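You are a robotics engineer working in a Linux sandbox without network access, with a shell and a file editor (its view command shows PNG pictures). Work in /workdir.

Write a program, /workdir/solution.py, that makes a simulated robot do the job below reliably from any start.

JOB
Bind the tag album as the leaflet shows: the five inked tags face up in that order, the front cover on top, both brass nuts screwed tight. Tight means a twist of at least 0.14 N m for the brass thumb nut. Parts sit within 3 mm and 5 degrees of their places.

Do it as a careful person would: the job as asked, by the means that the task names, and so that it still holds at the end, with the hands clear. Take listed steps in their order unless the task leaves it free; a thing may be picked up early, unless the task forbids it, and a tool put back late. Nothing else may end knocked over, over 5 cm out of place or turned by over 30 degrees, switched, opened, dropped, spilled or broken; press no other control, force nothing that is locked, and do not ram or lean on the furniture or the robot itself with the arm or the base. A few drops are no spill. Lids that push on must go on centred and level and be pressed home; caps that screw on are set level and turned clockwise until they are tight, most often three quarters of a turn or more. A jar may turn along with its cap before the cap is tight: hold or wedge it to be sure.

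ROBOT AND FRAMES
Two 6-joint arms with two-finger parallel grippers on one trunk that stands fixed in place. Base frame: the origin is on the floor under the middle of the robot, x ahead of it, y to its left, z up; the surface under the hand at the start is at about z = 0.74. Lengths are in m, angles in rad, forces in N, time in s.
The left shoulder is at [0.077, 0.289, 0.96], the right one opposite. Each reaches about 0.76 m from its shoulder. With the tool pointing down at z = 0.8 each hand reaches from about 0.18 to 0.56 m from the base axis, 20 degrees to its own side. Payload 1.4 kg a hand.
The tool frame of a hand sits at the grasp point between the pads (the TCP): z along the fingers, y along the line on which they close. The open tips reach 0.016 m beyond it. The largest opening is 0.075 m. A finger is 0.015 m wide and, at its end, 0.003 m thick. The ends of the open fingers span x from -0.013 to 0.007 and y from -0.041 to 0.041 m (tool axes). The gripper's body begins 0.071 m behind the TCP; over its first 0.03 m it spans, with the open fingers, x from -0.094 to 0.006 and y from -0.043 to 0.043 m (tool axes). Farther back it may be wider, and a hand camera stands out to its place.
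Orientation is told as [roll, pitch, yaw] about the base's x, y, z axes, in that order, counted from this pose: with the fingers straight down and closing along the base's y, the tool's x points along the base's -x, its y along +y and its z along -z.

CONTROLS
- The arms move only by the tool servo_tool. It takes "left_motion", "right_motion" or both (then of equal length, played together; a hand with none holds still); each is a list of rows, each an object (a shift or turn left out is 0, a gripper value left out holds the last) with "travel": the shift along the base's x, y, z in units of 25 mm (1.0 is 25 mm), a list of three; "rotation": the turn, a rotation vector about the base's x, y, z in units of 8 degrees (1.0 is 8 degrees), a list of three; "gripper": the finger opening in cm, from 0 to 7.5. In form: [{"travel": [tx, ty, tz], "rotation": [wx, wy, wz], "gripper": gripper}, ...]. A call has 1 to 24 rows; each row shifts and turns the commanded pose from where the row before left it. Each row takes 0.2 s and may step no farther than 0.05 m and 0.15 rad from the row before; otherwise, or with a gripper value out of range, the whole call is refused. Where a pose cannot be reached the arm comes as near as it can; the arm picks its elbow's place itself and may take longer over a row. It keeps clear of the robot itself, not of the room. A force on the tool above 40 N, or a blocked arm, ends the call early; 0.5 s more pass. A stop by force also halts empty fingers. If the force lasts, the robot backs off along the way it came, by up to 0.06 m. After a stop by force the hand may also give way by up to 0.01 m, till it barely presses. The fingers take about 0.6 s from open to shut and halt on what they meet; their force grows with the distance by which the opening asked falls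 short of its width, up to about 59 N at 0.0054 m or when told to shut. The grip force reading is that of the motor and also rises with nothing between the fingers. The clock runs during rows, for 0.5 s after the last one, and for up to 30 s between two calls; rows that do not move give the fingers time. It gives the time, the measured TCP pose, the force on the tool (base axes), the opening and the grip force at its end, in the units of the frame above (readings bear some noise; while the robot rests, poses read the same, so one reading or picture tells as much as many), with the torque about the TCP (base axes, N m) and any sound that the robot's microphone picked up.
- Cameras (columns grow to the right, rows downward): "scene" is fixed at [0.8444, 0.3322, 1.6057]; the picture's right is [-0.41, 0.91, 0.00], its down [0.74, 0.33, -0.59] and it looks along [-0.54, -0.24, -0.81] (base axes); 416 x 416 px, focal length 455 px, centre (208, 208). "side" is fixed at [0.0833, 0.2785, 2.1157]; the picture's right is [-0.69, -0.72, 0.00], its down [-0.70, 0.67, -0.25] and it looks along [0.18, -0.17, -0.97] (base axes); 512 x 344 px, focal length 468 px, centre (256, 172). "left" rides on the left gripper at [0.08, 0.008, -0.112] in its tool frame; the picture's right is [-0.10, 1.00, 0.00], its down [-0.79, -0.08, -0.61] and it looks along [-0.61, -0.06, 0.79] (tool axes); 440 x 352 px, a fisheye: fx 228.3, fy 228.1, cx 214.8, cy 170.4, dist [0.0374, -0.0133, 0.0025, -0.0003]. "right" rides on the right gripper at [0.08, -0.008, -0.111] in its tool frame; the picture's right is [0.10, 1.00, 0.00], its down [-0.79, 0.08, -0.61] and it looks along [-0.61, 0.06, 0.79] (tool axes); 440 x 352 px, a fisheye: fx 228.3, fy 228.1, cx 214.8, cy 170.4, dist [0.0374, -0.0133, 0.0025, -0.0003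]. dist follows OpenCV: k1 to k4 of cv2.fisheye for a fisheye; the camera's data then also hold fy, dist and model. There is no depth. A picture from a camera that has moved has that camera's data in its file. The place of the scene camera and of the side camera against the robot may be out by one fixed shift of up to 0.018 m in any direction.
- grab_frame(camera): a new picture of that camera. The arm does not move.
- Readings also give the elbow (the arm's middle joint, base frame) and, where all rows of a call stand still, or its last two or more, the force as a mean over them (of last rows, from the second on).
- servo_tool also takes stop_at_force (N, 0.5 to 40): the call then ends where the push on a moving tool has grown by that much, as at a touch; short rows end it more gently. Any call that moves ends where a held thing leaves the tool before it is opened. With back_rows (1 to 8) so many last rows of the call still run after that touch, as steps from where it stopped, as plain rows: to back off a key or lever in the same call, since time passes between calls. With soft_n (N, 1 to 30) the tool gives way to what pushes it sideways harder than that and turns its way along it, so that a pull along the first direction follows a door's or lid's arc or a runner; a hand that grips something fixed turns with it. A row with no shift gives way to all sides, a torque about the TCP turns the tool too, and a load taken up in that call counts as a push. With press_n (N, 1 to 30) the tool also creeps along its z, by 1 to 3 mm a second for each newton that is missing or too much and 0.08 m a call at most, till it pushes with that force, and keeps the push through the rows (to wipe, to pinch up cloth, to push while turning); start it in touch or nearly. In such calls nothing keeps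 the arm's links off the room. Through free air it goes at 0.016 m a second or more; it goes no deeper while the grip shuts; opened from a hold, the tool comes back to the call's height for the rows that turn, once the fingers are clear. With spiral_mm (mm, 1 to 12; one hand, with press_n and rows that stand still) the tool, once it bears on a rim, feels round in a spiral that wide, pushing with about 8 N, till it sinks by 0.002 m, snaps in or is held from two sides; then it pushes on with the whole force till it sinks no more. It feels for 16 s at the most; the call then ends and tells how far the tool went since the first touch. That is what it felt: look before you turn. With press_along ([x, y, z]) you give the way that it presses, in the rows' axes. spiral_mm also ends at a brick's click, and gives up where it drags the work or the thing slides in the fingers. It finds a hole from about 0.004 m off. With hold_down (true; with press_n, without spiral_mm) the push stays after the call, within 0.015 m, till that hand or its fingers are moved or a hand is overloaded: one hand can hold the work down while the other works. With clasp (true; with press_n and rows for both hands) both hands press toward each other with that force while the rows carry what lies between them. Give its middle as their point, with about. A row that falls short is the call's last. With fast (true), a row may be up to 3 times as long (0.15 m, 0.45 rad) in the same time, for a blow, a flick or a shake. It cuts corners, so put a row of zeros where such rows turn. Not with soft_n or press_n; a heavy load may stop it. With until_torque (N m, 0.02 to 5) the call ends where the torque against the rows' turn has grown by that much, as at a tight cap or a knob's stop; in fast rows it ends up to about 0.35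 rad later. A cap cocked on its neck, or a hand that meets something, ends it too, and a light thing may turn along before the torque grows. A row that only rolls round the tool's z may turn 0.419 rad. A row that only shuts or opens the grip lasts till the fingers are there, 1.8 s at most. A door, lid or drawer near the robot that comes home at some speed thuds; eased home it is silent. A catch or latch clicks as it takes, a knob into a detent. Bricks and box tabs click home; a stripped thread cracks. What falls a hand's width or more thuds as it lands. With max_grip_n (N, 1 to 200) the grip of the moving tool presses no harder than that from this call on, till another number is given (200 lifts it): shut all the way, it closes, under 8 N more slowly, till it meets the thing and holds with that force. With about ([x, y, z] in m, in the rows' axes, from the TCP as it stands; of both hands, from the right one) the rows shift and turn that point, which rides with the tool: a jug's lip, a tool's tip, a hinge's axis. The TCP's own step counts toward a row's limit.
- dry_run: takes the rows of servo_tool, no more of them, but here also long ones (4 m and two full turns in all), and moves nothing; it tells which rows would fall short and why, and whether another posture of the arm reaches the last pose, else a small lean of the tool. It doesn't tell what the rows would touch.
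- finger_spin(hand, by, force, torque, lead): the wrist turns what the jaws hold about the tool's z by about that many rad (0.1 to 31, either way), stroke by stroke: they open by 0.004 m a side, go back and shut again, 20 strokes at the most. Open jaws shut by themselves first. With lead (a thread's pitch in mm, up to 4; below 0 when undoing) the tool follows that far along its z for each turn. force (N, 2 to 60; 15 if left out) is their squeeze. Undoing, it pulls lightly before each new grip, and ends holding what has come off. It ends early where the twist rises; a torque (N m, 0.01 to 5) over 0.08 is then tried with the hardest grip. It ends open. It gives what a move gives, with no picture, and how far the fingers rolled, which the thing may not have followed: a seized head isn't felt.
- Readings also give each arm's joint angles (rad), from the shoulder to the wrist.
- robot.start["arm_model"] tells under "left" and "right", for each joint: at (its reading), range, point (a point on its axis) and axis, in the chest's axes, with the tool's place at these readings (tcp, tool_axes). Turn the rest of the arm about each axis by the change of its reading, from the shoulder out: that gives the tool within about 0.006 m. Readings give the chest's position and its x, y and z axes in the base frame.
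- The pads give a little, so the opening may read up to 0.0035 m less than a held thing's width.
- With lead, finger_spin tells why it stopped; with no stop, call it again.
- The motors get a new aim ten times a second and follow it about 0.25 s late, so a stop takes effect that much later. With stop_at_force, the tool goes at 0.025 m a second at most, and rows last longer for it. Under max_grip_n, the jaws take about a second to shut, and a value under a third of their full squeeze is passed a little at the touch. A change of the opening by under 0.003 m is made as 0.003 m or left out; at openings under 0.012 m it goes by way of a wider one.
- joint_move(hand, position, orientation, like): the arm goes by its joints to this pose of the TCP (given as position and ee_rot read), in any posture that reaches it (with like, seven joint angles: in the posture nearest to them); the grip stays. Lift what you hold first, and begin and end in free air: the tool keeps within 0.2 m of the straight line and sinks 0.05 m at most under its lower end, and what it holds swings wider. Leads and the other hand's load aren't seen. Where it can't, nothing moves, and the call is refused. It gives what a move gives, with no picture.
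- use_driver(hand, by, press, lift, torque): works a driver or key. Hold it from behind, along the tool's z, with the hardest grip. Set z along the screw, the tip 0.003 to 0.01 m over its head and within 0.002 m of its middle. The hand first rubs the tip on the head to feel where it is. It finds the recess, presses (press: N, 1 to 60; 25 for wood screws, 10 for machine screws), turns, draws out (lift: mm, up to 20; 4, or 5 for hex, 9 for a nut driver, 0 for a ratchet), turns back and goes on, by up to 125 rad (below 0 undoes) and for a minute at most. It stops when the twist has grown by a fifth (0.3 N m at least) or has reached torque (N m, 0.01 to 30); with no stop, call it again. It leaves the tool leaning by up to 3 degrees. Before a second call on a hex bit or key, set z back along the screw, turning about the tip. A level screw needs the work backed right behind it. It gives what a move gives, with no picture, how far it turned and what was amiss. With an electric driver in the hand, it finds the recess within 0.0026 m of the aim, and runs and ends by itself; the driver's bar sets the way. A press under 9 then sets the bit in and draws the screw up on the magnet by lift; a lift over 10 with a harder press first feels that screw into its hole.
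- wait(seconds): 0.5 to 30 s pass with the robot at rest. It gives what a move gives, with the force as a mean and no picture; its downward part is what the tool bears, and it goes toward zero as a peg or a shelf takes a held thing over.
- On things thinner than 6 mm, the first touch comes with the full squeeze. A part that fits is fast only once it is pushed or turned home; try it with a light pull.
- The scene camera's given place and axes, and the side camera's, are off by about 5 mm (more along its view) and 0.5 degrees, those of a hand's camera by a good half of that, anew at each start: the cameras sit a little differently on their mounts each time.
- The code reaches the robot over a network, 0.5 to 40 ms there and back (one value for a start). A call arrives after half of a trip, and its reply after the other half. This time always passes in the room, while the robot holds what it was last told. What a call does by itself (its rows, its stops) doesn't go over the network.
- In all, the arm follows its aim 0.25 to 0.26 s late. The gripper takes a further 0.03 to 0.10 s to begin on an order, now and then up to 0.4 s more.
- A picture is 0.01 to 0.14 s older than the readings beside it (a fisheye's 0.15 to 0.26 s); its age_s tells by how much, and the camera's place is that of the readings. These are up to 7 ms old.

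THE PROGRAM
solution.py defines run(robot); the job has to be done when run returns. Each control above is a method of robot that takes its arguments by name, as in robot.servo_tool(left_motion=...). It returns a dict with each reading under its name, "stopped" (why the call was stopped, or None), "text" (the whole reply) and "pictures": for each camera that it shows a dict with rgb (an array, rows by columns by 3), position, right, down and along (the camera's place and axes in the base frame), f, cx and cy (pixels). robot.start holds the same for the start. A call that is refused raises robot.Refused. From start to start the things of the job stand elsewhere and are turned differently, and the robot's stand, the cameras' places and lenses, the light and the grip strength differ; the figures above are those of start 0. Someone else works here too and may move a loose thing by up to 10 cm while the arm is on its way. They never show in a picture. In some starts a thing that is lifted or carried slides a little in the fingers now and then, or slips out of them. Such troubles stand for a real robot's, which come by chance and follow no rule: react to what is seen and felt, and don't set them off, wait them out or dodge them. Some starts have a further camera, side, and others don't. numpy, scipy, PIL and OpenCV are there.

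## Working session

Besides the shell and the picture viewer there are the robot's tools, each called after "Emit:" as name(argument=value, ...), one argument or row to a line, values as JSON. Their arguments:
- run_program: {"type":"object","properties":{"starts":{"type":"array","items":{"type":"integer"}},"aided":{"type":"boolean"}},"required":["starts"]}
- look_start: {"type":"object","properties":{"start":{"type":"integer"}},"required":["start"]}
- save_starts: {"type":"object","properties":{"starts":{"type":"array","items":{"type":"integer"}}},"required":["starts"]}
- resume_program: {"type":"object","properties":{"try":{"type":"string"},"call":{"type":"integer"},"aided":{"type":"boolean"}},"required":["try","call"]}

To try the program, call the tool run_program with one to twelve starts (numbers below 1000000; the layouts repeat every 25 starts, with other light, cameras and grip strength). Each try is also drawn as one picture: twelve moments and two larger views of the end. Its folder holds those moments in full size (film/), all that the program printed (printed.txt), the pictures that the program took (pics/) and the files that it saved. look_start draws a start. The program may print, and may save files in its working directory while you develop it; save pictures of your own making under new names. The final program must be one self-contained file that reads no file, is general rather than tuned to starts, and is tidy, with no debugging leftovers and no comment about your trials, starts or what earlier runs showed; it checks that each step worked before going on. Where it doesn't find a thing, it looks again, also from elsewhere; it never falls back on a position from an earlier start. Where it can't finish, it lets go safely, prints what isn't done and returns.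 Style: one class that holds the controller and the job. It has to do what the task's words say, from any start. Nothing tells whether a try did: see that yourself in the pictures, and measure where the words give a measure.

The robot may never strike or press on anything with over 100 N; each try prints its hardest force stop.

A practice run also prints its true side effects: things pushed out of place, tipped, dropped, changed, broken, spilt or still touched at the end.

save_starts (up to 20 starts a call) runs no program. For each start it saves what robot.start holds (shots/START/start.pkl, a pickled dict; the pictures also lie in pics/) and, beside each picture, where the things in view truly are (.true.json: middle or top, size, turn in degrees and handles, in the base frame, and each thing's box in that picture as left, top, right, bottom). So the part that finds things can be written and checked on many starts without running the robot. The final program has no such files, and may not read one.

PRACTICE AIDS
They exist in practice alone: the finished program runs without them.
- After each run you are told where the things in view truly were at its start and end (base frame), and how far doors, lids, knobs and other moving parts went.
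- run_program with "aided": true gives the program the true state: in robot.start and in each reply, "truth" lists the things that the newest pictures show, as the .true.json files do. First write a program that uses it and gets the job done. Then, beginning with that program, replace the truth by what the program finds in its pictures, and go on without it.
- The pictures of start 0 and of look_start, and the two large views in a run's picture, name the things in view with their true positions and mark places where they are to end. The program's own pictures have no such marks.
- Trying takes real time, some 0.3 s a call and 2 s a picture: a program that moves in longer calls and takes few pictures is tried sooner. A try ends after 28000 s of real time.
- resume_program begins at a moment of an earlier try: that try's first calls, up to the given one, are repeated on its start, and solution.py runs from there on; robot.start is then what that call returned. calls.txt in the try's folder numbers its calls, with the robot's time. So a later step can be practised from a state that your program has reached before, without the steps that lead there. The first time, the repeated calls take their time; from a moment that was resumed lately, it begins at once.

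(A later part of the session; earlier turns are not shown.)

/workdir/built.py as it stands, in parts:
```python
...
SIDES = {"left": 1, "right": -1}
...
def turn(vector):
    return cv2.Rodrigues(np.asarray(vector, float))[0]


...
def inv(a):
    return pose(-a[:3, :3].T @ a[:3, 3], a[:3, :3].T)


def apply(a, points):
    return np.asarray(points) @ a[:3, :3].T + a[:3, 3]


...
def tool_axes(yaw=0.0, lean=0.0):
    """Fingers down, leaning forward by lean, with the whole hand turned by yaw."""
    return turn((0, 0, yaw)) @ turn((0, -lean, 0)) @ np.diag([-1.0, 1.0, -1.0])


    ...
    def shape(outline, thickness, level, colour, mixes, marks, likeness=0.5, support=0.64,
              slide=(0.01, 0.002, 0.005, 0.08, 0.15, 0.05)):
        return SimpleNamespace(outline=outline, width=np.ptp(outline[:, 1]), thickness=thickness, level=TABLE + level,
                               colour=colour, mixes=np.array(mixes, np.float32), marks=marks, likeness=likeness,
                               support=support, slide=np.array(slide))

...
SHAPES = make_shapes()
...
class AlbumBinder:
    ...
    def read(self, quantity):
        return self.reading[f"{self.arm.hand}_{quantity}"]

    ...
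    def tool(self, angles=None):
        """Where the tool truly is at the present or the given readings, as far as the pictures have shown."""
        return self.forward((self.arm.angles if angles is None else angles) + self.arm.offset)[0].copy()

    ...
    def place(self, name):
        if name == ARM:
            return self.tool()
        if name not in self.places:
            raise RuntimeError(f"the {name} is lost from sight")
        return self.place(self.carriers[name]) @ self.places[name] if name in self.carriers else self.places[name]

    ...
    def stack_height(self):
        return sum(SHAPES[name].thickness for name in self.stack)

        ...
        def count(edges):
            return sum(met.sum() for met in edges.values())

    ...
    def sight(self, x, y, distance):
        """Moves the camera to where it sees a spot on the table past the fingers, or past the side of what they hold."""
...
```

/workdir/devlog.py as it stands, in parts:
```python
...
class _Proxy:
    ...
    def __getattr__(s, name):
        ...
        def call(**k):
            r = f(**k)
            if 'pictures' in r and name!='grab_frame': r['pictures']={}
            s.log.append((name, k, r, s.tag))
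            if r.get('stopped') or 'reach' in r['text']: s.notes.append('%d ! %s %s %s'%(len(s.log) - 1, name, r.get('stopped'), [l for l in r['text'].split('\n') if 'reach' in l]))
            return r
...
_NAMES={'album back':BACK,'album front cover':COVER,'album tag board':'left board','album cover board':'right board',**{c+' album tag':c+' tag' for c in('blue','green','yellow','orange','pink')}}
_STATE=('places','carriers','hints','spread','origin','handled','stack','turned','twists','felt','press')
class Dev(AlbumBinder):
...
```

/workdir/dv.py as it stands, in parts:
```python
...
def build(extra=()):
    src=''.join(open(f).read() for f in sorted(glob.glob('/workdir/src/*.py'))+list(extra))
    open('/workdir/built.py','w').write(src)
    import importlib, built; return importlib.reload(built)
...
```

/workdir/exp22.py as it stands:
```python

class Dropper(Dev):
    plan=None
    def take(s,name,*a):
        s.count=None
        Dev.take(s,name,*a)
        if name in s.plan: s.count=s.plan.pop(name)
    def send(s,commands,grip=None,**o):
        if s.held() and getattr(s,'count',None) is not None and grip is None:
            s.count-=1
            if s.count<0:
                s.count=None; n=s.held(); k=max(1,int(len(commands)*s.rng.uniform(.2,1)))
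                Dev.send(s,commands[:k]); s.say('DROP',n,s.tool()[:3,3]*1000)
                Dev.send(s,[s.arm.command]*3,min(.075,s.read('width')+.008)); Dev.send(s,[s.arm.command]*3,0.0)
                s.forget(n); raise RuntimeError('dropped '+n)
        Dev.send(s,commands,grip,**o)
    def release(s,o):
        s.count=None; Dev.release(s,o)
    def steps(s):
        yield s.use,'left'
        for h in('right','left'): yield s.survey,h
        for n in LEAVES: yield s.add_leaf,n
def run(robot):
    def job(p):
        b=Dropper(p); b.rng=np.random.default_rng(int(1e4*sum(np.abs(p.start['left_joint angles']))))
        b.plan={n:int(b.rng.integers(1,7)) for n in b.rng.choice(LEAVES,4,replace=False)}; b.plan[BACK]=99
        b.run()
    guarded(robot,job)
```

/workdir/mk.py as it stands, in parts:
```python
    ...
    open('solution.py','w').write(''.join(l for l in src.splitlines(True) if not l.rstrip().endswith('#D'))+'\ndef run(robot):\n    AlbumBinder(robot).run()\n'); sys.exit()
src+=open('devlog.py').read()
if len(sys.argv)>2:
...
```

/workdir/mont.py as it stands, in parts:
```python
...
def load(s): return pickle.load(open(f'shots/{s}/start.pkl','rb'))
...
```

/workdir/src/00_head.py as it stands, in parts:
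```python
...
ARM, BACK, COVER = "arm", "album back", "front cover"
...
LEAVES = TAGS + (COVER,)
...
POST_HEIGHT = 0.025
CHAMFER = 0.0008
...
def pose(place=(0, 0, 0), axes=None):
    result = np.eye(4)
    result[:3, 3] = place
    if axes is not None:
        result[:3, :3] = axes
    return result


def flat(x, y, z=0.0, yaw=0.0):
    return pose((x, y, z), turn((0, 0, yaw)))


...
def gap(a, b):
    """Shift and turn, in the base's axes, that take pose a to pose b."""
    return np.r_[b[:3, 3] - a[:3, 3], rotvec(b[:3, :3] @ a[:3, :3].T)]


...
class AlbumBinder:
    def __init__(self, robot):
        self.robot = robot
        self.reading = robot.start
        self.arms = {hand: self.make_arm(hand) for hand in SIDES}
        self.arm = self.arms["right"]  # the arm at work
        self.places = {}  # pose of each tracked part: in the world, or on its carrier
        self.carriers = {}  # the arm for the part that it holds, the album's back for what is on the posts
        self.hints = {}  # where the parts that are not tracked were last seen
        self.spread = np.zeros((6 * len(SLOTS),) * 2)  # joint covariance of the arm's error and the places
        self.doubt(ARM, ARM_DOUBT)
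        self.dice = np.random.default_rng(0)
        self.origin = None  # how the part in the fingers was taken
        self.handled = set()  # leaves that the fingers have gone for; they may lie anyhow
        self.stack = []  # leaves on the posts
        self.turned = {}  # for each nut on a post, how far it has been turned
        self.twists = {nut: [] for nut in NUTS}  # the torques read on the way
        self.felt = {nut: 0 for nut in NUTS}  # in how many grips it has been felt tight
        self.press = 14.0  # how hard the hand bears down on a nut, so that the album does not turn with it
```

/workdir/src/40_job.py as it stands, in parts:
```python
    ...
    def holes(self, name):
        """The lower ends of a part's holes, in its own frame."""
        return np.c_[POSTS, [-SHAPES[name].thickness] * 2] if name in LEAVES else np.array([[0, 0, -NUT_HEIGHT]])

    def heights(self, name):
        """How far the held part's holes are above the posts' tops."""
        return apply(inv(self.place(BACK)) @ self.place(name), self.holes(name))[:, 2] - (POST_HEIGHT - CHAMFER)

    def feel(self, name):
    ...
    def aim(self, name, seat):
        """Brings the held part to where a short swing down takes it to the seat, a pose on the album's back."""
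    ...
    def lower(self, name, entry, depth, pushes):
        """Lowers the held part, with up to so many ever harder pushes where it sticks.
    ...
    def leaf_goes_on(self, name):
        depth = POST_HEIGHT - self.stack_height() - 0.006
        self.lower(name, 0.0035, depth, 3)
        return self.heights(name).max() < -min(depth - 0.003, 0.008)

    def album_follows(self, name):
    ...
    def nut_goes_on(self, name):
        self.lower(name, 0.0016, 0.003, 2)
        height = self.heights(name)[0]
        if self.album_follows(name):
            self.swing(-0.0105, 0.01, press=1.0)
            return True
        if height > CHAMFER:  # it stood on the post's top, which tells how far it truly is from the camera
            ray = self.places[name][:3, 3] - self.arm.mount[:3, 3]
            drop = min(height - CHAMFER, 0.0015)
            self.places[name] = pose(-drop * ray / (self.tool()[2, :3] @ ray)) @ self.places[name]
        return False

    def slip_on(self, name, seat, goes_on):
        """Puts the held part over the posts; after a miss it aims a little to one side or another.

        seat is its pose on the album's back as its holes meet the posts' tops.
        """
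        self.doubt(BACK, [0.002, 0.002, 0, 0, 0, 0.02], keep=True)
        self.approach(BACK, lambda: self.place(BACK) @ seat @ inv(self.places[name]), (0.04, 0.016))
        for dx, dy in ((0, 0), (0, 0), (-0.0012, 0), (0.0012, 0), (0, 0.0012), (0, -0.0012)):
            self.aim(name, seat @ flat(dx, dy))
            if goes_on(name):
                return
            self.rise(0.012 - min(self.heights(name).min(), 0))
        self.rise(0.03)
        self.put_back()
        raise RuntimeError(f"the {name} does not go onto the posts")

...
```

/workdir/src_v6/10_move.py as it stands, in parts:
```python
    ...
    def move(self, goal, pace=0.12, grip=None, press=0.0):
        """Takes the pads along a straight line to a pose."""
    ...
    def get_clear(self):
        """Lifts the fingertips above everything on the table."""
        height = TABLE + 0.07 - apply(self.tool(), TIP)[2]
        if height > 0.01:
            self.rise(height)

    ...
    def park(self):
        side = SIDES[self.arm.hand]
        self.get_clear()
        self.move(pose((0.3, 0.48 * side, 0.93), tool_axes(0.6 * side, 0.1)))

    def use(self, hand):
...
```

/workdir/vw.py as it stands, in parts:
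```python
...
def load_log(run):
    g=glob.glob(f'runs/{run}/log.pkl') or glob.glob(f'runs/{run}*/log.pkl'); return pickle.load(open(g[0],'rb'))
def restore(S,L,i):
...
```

```bash
cd /workdir && export OMP_NUM_THREADS=1 && cat > l4.py <<'E'
from vw import *
import re,collections
S=build(); np.set_printoptions(precision=2,suppress=True,linewidth=200)
D=collections.defaultdict(list)
for f in sorted(sum([glob.glob(f'runs/{r}_*/notes.txt') for r in sys.argv[1:]],[])):
    L=load_log(f.split('/')[1]); cur=None
    for l in open(f):
        w=l.split()
        if len(w)<5: continue
        if w[3]=='==': cur=w[5] if w[4]=='add_leaf' else None; done=False
        if w[3]=='lower' and w[4]=='0' and cur and not done:
            i=int(w[0]); done=True; T={t['name']:t for t in L[i][2].get('truth',[])}
            t=[t for n,t in T.items() if cur in n]; B=None
            for k in range(i,i-30,-1):
                B=B or {t['name']:t for t in L[k][2].get('truth',[])}.get('album back')
            if not t or not B: continue
            st=L[i][3]['state']; name=[n for n,c in st['carriers'].items() if c=='arm'][0]; th=S.SHAPES[name].thickness
            a=L[i][3]['arms'][L[i][3]['hand']]
            e=np.array(re.search(r'\[(.*?)\]',l).group(1).split(),float).reshape(2,3).mean(0)
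            b,v,m=restore(S,L,i); c=S.apply(S.inv(b.place(S.BACK))@b.place(name),[0,0,-th/2])*1000
            d=(np.array(t[0]['centre'])-[*B['centre'][:2],0.7458])*1000; d=S.turn((0,0,-np.radians(B['yaw']+90)))@d
            D[cur,w[2]].append(c-d)
for k in sorted(D): a=np.array(D[k]); print(k,len(a),np.median(a,0),a.mean(0),a.std(0))
pickle.dump(dict(D),open('l4.pkl','wb'))
E
python l4.py 026 028 029 031
```

```text
('blue', 'l') 39 [ 0.07 -0.13 -0.34] [ 0.15 -0.1  -0.33] [0.37 0.44 0.32]
('blue', 'r') 2 [ 0.26 -0.43  0.27] [ 0.26 -0.43  0.27] [0.69 0.08 0.24]
('front', 'r') 40 [ 0.55 -0.04 -0.64] [ 0.52 -0.1  -0.73] [0.45 0.47 0.4 ]
('green', 'l') 41 [ 0.51 -0.02 -1.72] [ 0.62 -0.04 -1.85] [0.53 0.48 0.66]
('orange', 'l') 38 [ 0.43  0.33 -1.19] [ 0.34  0.24 -1.2 ] [0.46 0.42 0.48]
('orange', 'r') 2 [-0.12 -0.03 -1.3 ] [-0.12 -0.03 -1.3 ] [0.16 0.37 0.14]
('pink', 'r') 37 [-0.07 -0.35 -0.84] [ 0.04 -0.29 -0.86] [0.56 0.48 0.56]
('yellow', 'l') 40 [ 0.13  0.27 -1.03] [ 0.12  0.26 -0.89] [0.68 0.64 1.01]
```

```bash
cd /workdir && export OMP_NUM_THREADS=1 && python - <<'E'
s=open('src/40_job.py').read()
def rep(a,b):
    global s
    assert s.count(a)==1,a
    s=s.replace(a,b)
rep('''        return apply(inv(self.place(BACK)) @ self.place(name), self.holes(name))[:, 2] - (POST_HEIGHT - CHAMFER)
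''','''        holes = apply(inv(self.place(BACK)) @ self.place(name), self.holes(name))
        return holes[:, 2] - self.misjudged - (POST_HEIGHT - CHAMFER)
''')
rep('''        depth = POST_HEIGHT - self.stack_height() - 0.006
        self.lower(name, 0.0035, depth, 3)
        return self.heights(name).max() < -min(depth - 0.003, 0.008)
''','''        depth = min(POST_HEIGHT - self.stack_height() - 0.006, 0.016)
        self.lower(name, 0.0035, depth, 3)
        if self.heights(name).max() < -min(depth - 0.003, 0.008):
            return True
        self.misjudged += np.clip(self.heights(name).mean() - CHAMFER / 2, -0.004, 0.004)
        return False
''')
rep('''        if height > CHAMFER:  # it stood on the post's top, which tells how far it truly is from the camera
            ray = self.places[name][:3, 3] - self.arm.mount[:3, 3]
            drop = min(height - CHAMFER, 0.0015)
            self.places[name] = pose(-drop * ray / (self.tool()[2, :3] @ ray)) @ self.places[name]
''','''        self.misjudged += np.clip(height - CHAMFER, 0, 0.0015)
''')
rep('''        """Puts the held part over the posts; after a miss it aims a little to one side or another.

        seat is its pose on the album's back as its holes meet the posts' tops.
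        """
''','''        """Puts the held part over the posts; seat is its pose on the album's back as its holes meet their tops.

        Pictures tell least about distances along the line of sight.  A miss shows how high the posts' tops seem to
        be, so the next aim is moved along that line, and later a little to one side or another as well.
        """
        self.misjudged = -0.001 * (name in LEAVES)
''')
rep('''            self.aim(name, seat @ flat(dx, dy))
''','''            ray = self.place(BACK)[:3, :3].T @ gap(self.tool() @ self.arm.mount, self.place(name))[:3]
            self.aim(name, pose(self.misjudged * ray / ray[2]) @ seat @ flat(dx, dy))
''')
open('src/40_job.py','w').write(s)
h=open('src/00_head.py').read()
h=h.replace("        self.stack = []  #","        self.misjudged = 0.0  # how much higher over the posts the held part seems than it is\n        self.stack = []  #",1)
open('src/00_head.py','w').write(h)
d=open('devlog.py').read().replace("'origin','handled'","'origin','misjudged','handled'"); open('devlog.py','w').write(d)
E
python - <<'E'
import sys; sys.path.insert(0,'/workdir')
from vw import *
L=load_log('034_start6'); r=L[39][2]; print(r['text'][:1500])
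E
python vw.py 034_start6 41,43 -s 1.5 -b 0,0,440,352 -r
```

```text
time_s: 346.4
left_position: [0.3084, 0.4765, 0.93]
left_ee_rot: [0.012, -0.12, 0.599]
left_wrist_force: [0.5, 0.2, 0.1]
left_moment: [0.01, 0.01, -0.02]
left_width: 0.0607
left_gripper_force: 0.1
left_joint angles: [-0.611, 0.195, 0.0, 1.796, 1.03, 1.581, -0.012]
left_elbow: [0.118, 0.341, 1.2191]
right_position: [0.2727, -0.5251, 0.8529]
right_ee_rot: [-0.039, -0.012, -0.66]
right_wrist_force: [0.2, -0.5, 0.2]
right_moment: [0.01, 0.0, 0.0]
right_width: 0.075
right_gripper_force: 0.0
right_joint angles: [-0.778, 0.396, 0.0, 1.866, 0.864, 1.607, -0.119]
right_elbow: [0.1467, -0.386, 1.203]
right joints allow a turn about the tool's z of: [2.269, -1.92]
the right forearm leant on something, up to 19 N
chest position: [0.0, 0.0002, 0.9601]
chest axes: [[1.0, 0.0, 0.0], [0.0, 1.0, -0.0001], [0.0, 0.0001, 1.0]]
stops so far: 1
stopped in row 20 (right hand): the arm was blocked (forearm on something outside); the commanded pose is now the measured one
```

View /workdir/runs/034_start6/film.png

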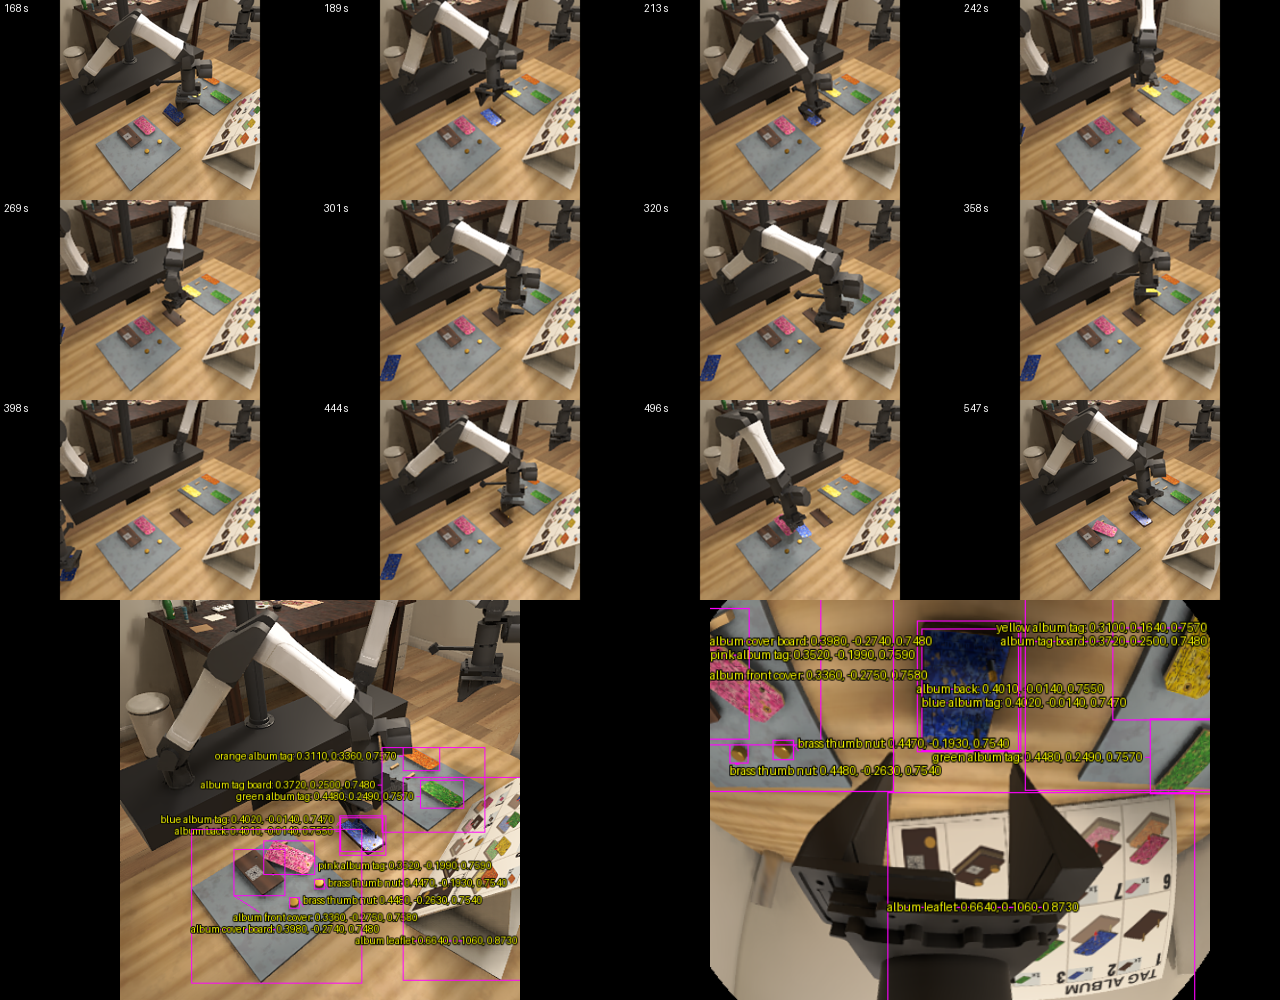

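```bash
cd /workdir && export OMP_NUM_THREADS=1 && cat > u1.py <<'E'
from vw import *
import re,collections
C=collections.Counter(); ex={}
for f in sorted(sum([glob.glob(f'runs/{r}_*/log.pkl') for r in sys.argv[1:]],[])):
    L=pickle.load(open(f,'rb'))
    for i,e in enumerate(L):
        for l in e[2].get('text','').split('\n'):
            k=re.sub(r'[-\d.]+','#',l)[:70]
            if not re.match(r'(left|right)_|time_s|chest',l): C[k]+=1; ex.setdefault(k,[]).append((f.split('/')[1],i))
for k,n in C.most_common(): print(n,k,ex[k][:4] if n<200 else '')
E
python u1.py 026 028 029 030 031 032 033 034 035; ls shots/6/pics runs/034_start6/film
```

```text
17356 taken 
14725 right joints allow a turn about the tool's z of: [#, #] 
7113 left joints allow a turn about the tool's z of: [#, #] 
1743 head pan, tilt: [#, #] 
469 hardest press of base, trunk or arm so far: # N 
318 the right forearm leant on something, up to # N 
112 stops so far: #, the hardest at # N [('031_start8', 362), ('031_start8', 363), ('031_start8', 364), ('031_start8', 365)]
89 stops so far: # [('034_start6', 39), ('034_start6', 40), ('034_start6', 41), ('034_start6', 42)]
15 stopped in row # (right hand): the held thing left the tool; the comma [('026_start45', 279), ('026_start46', 251), ('028_start37', 43), ('028_start42', 344)]
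15 left hand out of reach, approached as far as the arm can: row # (row # [('026_start48', 146), ('026_start48', 158), ('026_start48', 170), ('026_start48', 182)]
5 stopped in row # (left hand): the held thing left the tool; the comman [('026_start45', 40), ('028_start37', 170), ('030_start4', 198), ('031_start4', 104)]
2 right hand out of reach, approached as far as the arm can: row # (row  [('026_start46', 449), ('026_start46', 461)]
1 heard: thud [('028_start26', 725)]
1 stopped in row # (right hand): the force on the tool passed its limit  [('031_start8', 362)]
1 stopped in row # (right hand): the arm was blocked (forearm on somethi [('034_start6', 39)]
runs/034_start6/film:
00_168s.png
01_189s.png
02_213s.png
03_242s.png
04_269s.png
05_301s.png
06_320s.png
07_358s.png
08_398s.png
09_444s.png
10_496s.png
11_547s.png

shots/6/pics:
000_left.json
000_left.png
000_left.true.json
000_right.json
000_right.png
000_right.true.json
000_scene.json
000_scene.png
000_scene.true.json
000_side.json
000_side.png
000_side.true.json
```

```bash
cd /workdir && export OMP_NUM_THREADS=1 && cat > u2.py <<'E'
from vw import *
for f in sorted(sum([glob.glob(f'runs/{r}_*/log.pkl') for r in sys.argv[1:]],[])):
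    L=pickle.load(open(f,'rb')); last=None; n=0
    for i,e in enumerate(L):
        t=[l for l in e[2].get('text','').split('\n') if 'leant' in l or 'hardest press' in l]
        if t and t!=last:
            n+=1; r=e[2]; last=t
            if n<7: print(f.split('/')[1],i,t,r.get('right_position'),r.get('right_ee_rot'),r.get('right_joint angles'))
E
python u2.py 021 022 023 024 025 026 028 029 030 031 034 | cut -c1-260; python -c "
import cv2,numpy as np
a=cv2.imread('shots/6/pics/000_side.png'); b=cv2.imread('runs/034_start6/film/07_358s.png'); print(b.shape)
cv2.imwrite('v/a.png',cv2.resize(a,None,fx=2,fy=2))"
```

```text
022_start14 1 ['the right forearm leant on something, up to 6 N'] [0.2483, -0.4358, 0.9347] [0.049, -0.108, -0.537] [-0.648, -0.065, 0.0, 2.056, 1.047, 1.51, -0.11]
022_start14 6 ['the right forearm leant on something, up to 7 N'] [0.2481, -0.4358, 0.9347] [0.049, -0.108, -0.539] [-0.649, -0.065, 0.0, 2.056, 1.047, 1.51, -0.108]
022_start14 8 ['the right forearm leant on something, up to 6 N'] [0.2481, -0.4358, 0.9347] [0.049, -0.108, -0.539] [-0.649, -0.065, 0.0, 2.056, 1.047, 1.51, -0.108]
022_start14 10 ['the right forearm leant on something, up to 7 N'] [0.248, -0.4358, 0.9347] [0.049, -0.108, -0.539] [-0.649, -0.066, 0.0, 2.056, 1.049, 1.51, -0.108]
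022_start14 12 ['the right forearm leant on something, up to 8 N'] [0.248, -0.4358, 0.9347] [0.049, -0.108, -0.539] [-0.649, -0.066, 0.0, 2.058, 1.049, 1.51, -0.108]
022_start14 14 ['the right forearm leant on something, up to 9 N'] [0.2479, -0.4358, 0.9347] [0.049, -0.108, -0.539] [-0.649, -0.066, 0.0, 2.058, 1.049, 1.51, -0.108]
026_start49 355 ['the right forearm leant on something, up to 5 N'] [0.2463, -0.4459, 0.9306] [0.014, -0.098, -0.627] [-0.668, -0.038, 0.0, 2.049, 1.035, 1.552, -0.042]
028_start39 1 ['the right forearm leant on something, up to 27 N'] [0.2941, -0.4381, 0.9355] [0.039, -0.009, -0.494] [-0.548, 0.175, 0.0, 1.812, 1.148, 1.532, -0.054]
028_start39 2 ['the right forearm leant on something, up to 25 N'] [0.294, -0.438, 0.9356] [0.039, -0.009, -0.494] [-0.548, 0.173, 0.0, 1.813, 1.148, 1.532, -0.054]
028_start39 3 ['the right forearm leant on something, up to 21 N'] [0.3814, -0.321, 0.9022] [0.0, -0.098, -0.089] [-0.066, 0.304, 0.0, 1.773, 0.967, 1.574, 0.021]
028_start39 15 ['the right forearm leant on something, up to 40 N', 'hardest press of base, trunk or arm so far: 40 N'] [0.2984, -0.4425, 0.9562] [0.01, 0.061, -0.436] [-0.527, 0.248, 0.0, 1.653, 1.302, 1.566, -0.093]
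028_start39 16 ['the right forearm leant on something, up to 39 N', 'hardest press of base, trunk or arm so far: 40 N'] [0.2983, -0.4425, 0.9563] [0.01, 0.061, -0.436] [-0.527, 0.248, 0.0, 1.653, 1.302, 1.566, -0.091]
028_start39 18 ['the right forearm leant on something, up to 35 N', 'hardest press of base, trunk or arm so far: 40 N'] [0.2982, -0.4424, 0.9563] [0.01, 0.061, -0.436] [-0.527, 0.248, 0.0, 1.653, 1.302, 1.567, -0.091]
034_start6 39 ['the right forearm leant on something, up to 19 N'] [0.2727, -0.5251, 0.8529] [-0.039, -0.012, -0.66] [-0.778, 0.396, 0.0, 1.866, 0.864, 1.607, -0.119]
034_start6 40 ['the right forearm leant on something, up to 4 N'] [0.2728, -0.525, 0.853] [-0.039, -0.012, -0.66] [-0.777, 0.396, 0.0, 1.866, 0.864, 1.607, -0.119]
(400, 640, 3)
```

View /workdir/v/a.png

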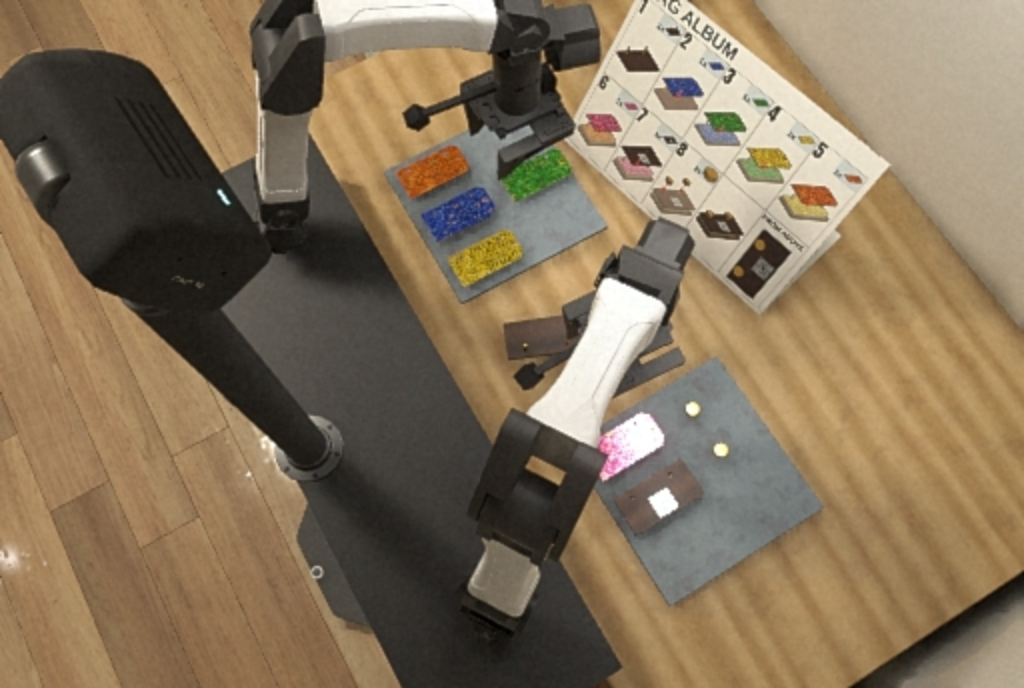

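```bash
cd /workdir && ls shots/14/pics shots/39/pics shots/49/pics shots/24/pics | tr '\n' ' '; ls runs/028_start39/film; python -c "
import cv2,numpy as np,glob
ims=[]
for f in ['shots/14/pics/000_side.png','shots/39/pics/000_side.png','shots/49/pics/000_side.png','shots/14/pics/000_scene.png','shots/39/pics/000_scene.png','shots/49/pics/000_scene.png',sorted(glob.glob('runs/028_start39/film/*'))[0],sorted(glob.glob('runs/028_start39/film/*'))[1],'shots/39/pics/000_right.png']:
    a=cv2.imread(f)
    if a is None: a=np.zeros((10,10,3),np.uint8)
    s=min(600/a.shape[1],420/a.shape[0]); a=cv2.resize(a,None,fx=s,fy=s); c=np.zeros((420,600,3),np.uint8); c[:a.shape[0],:a.shape[1]]=a[:420,:600]; ims.append(c)
cv2.imwrite('v/a.png',np.vstack([np.hstack(ims[i:i+3]) for i in (0,3,6)]))"
```

```text
shots/14/pics: 000_left.json 000_left.png 000_left.true.json 000_right.json 000_right.png 000_right.true.json 000_scene.json 000_scene.png 000_scene.true.json 000_side.json 000_side.png 000_side.true.json  shots/24/pics: 000_left.json 000_left.png 000_left.true.json 000_right.json 000_right.png 000_right.true.json 000_scene.json 000_scene.png 000_scene.true.json 000_side.json 000_side.png 000_side.true.json  shots/39/pics: 000_left.json 000_left.png 000_left.true.json 000_right.json 000_right.png 000_right.true.json 000_scene.json 000_scene.png 000_scene.true.json 000_side.json 000_side.png 000_side.true.json 00_0s.png
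01_45s.png
02_96s.png
03_135s.png
04_190s.png
05_302s.png
06_416s.png
07_647s.png
08_762s.png
09_894s.png
10_1110s.png
11_1270s.pngls: cannot access 'shots/49/pics': No such file or directory
[ WARN:0@0.024] global loadsave.cpp:275 findDecoder imread_('shots/49/pics/000_side.png'): can't open/read file: check file path/integrity
[ WARN:0@0.041] global loadsave.cpp:275 findDecoder imread_('shots/49/pics/000_scene.png'): can't open/read file: check file path/integrity
```

View /workdir/v/a.png

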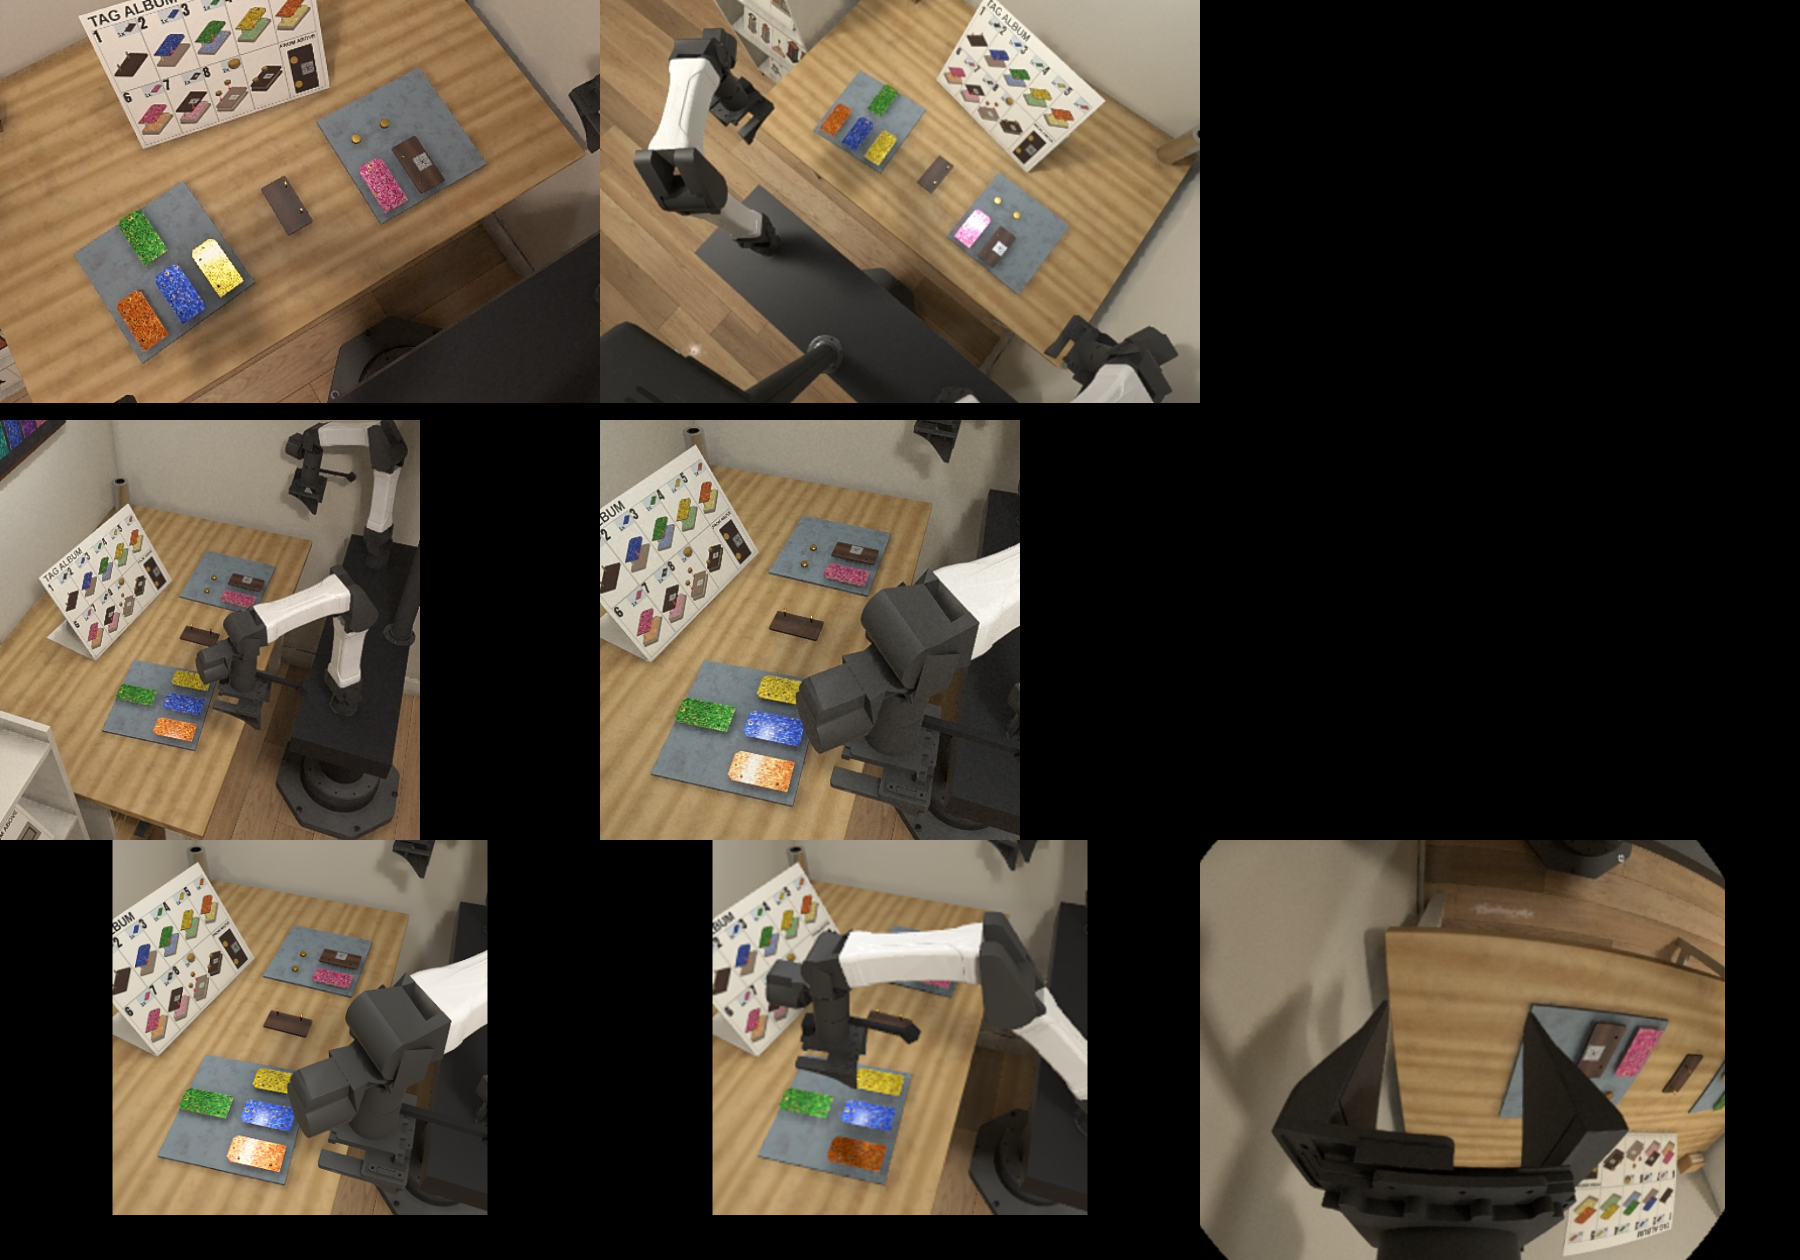

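```bash
cd /workdir && export OMP_NUM_THREADS=1 && python - <<'E'
s=open('src/10_move.py').read()
a='''        side = SIDES[self.arm.hand]
        self.get_clear()
        self.move(pose((0.3, 0.48 * side, 0.93), tool_axes(0.6 * side, 0.1)))
'''
assert a in s
s=s.replace(a,'''        """Draws the arm in before its shoulder: clear of the other arm's work, and of walls beside the table."""
        side = SIDES[self.arm.hand]
        self.get_clear()
        self.move(pose((0.3, 0.33 * side, 0.93), tool_axes(0.2 * side, 0.1)))
''')
open('src/10_move.py','w').write(s)
d=open('devlog.py').read()
d=d.replace("if r.get('stopped') or 'reach' in r['text']:","if r.get('stopped') or any(w in r['text'] for w in ('reach','leant','heard')):").replace("if 'reach' in l]","if any(w in l for w in ('reach','leant','heard'))]")
open('devlog.py','w').write(d)
E
python mk.py exp22.py
```

```text
(no output)
```

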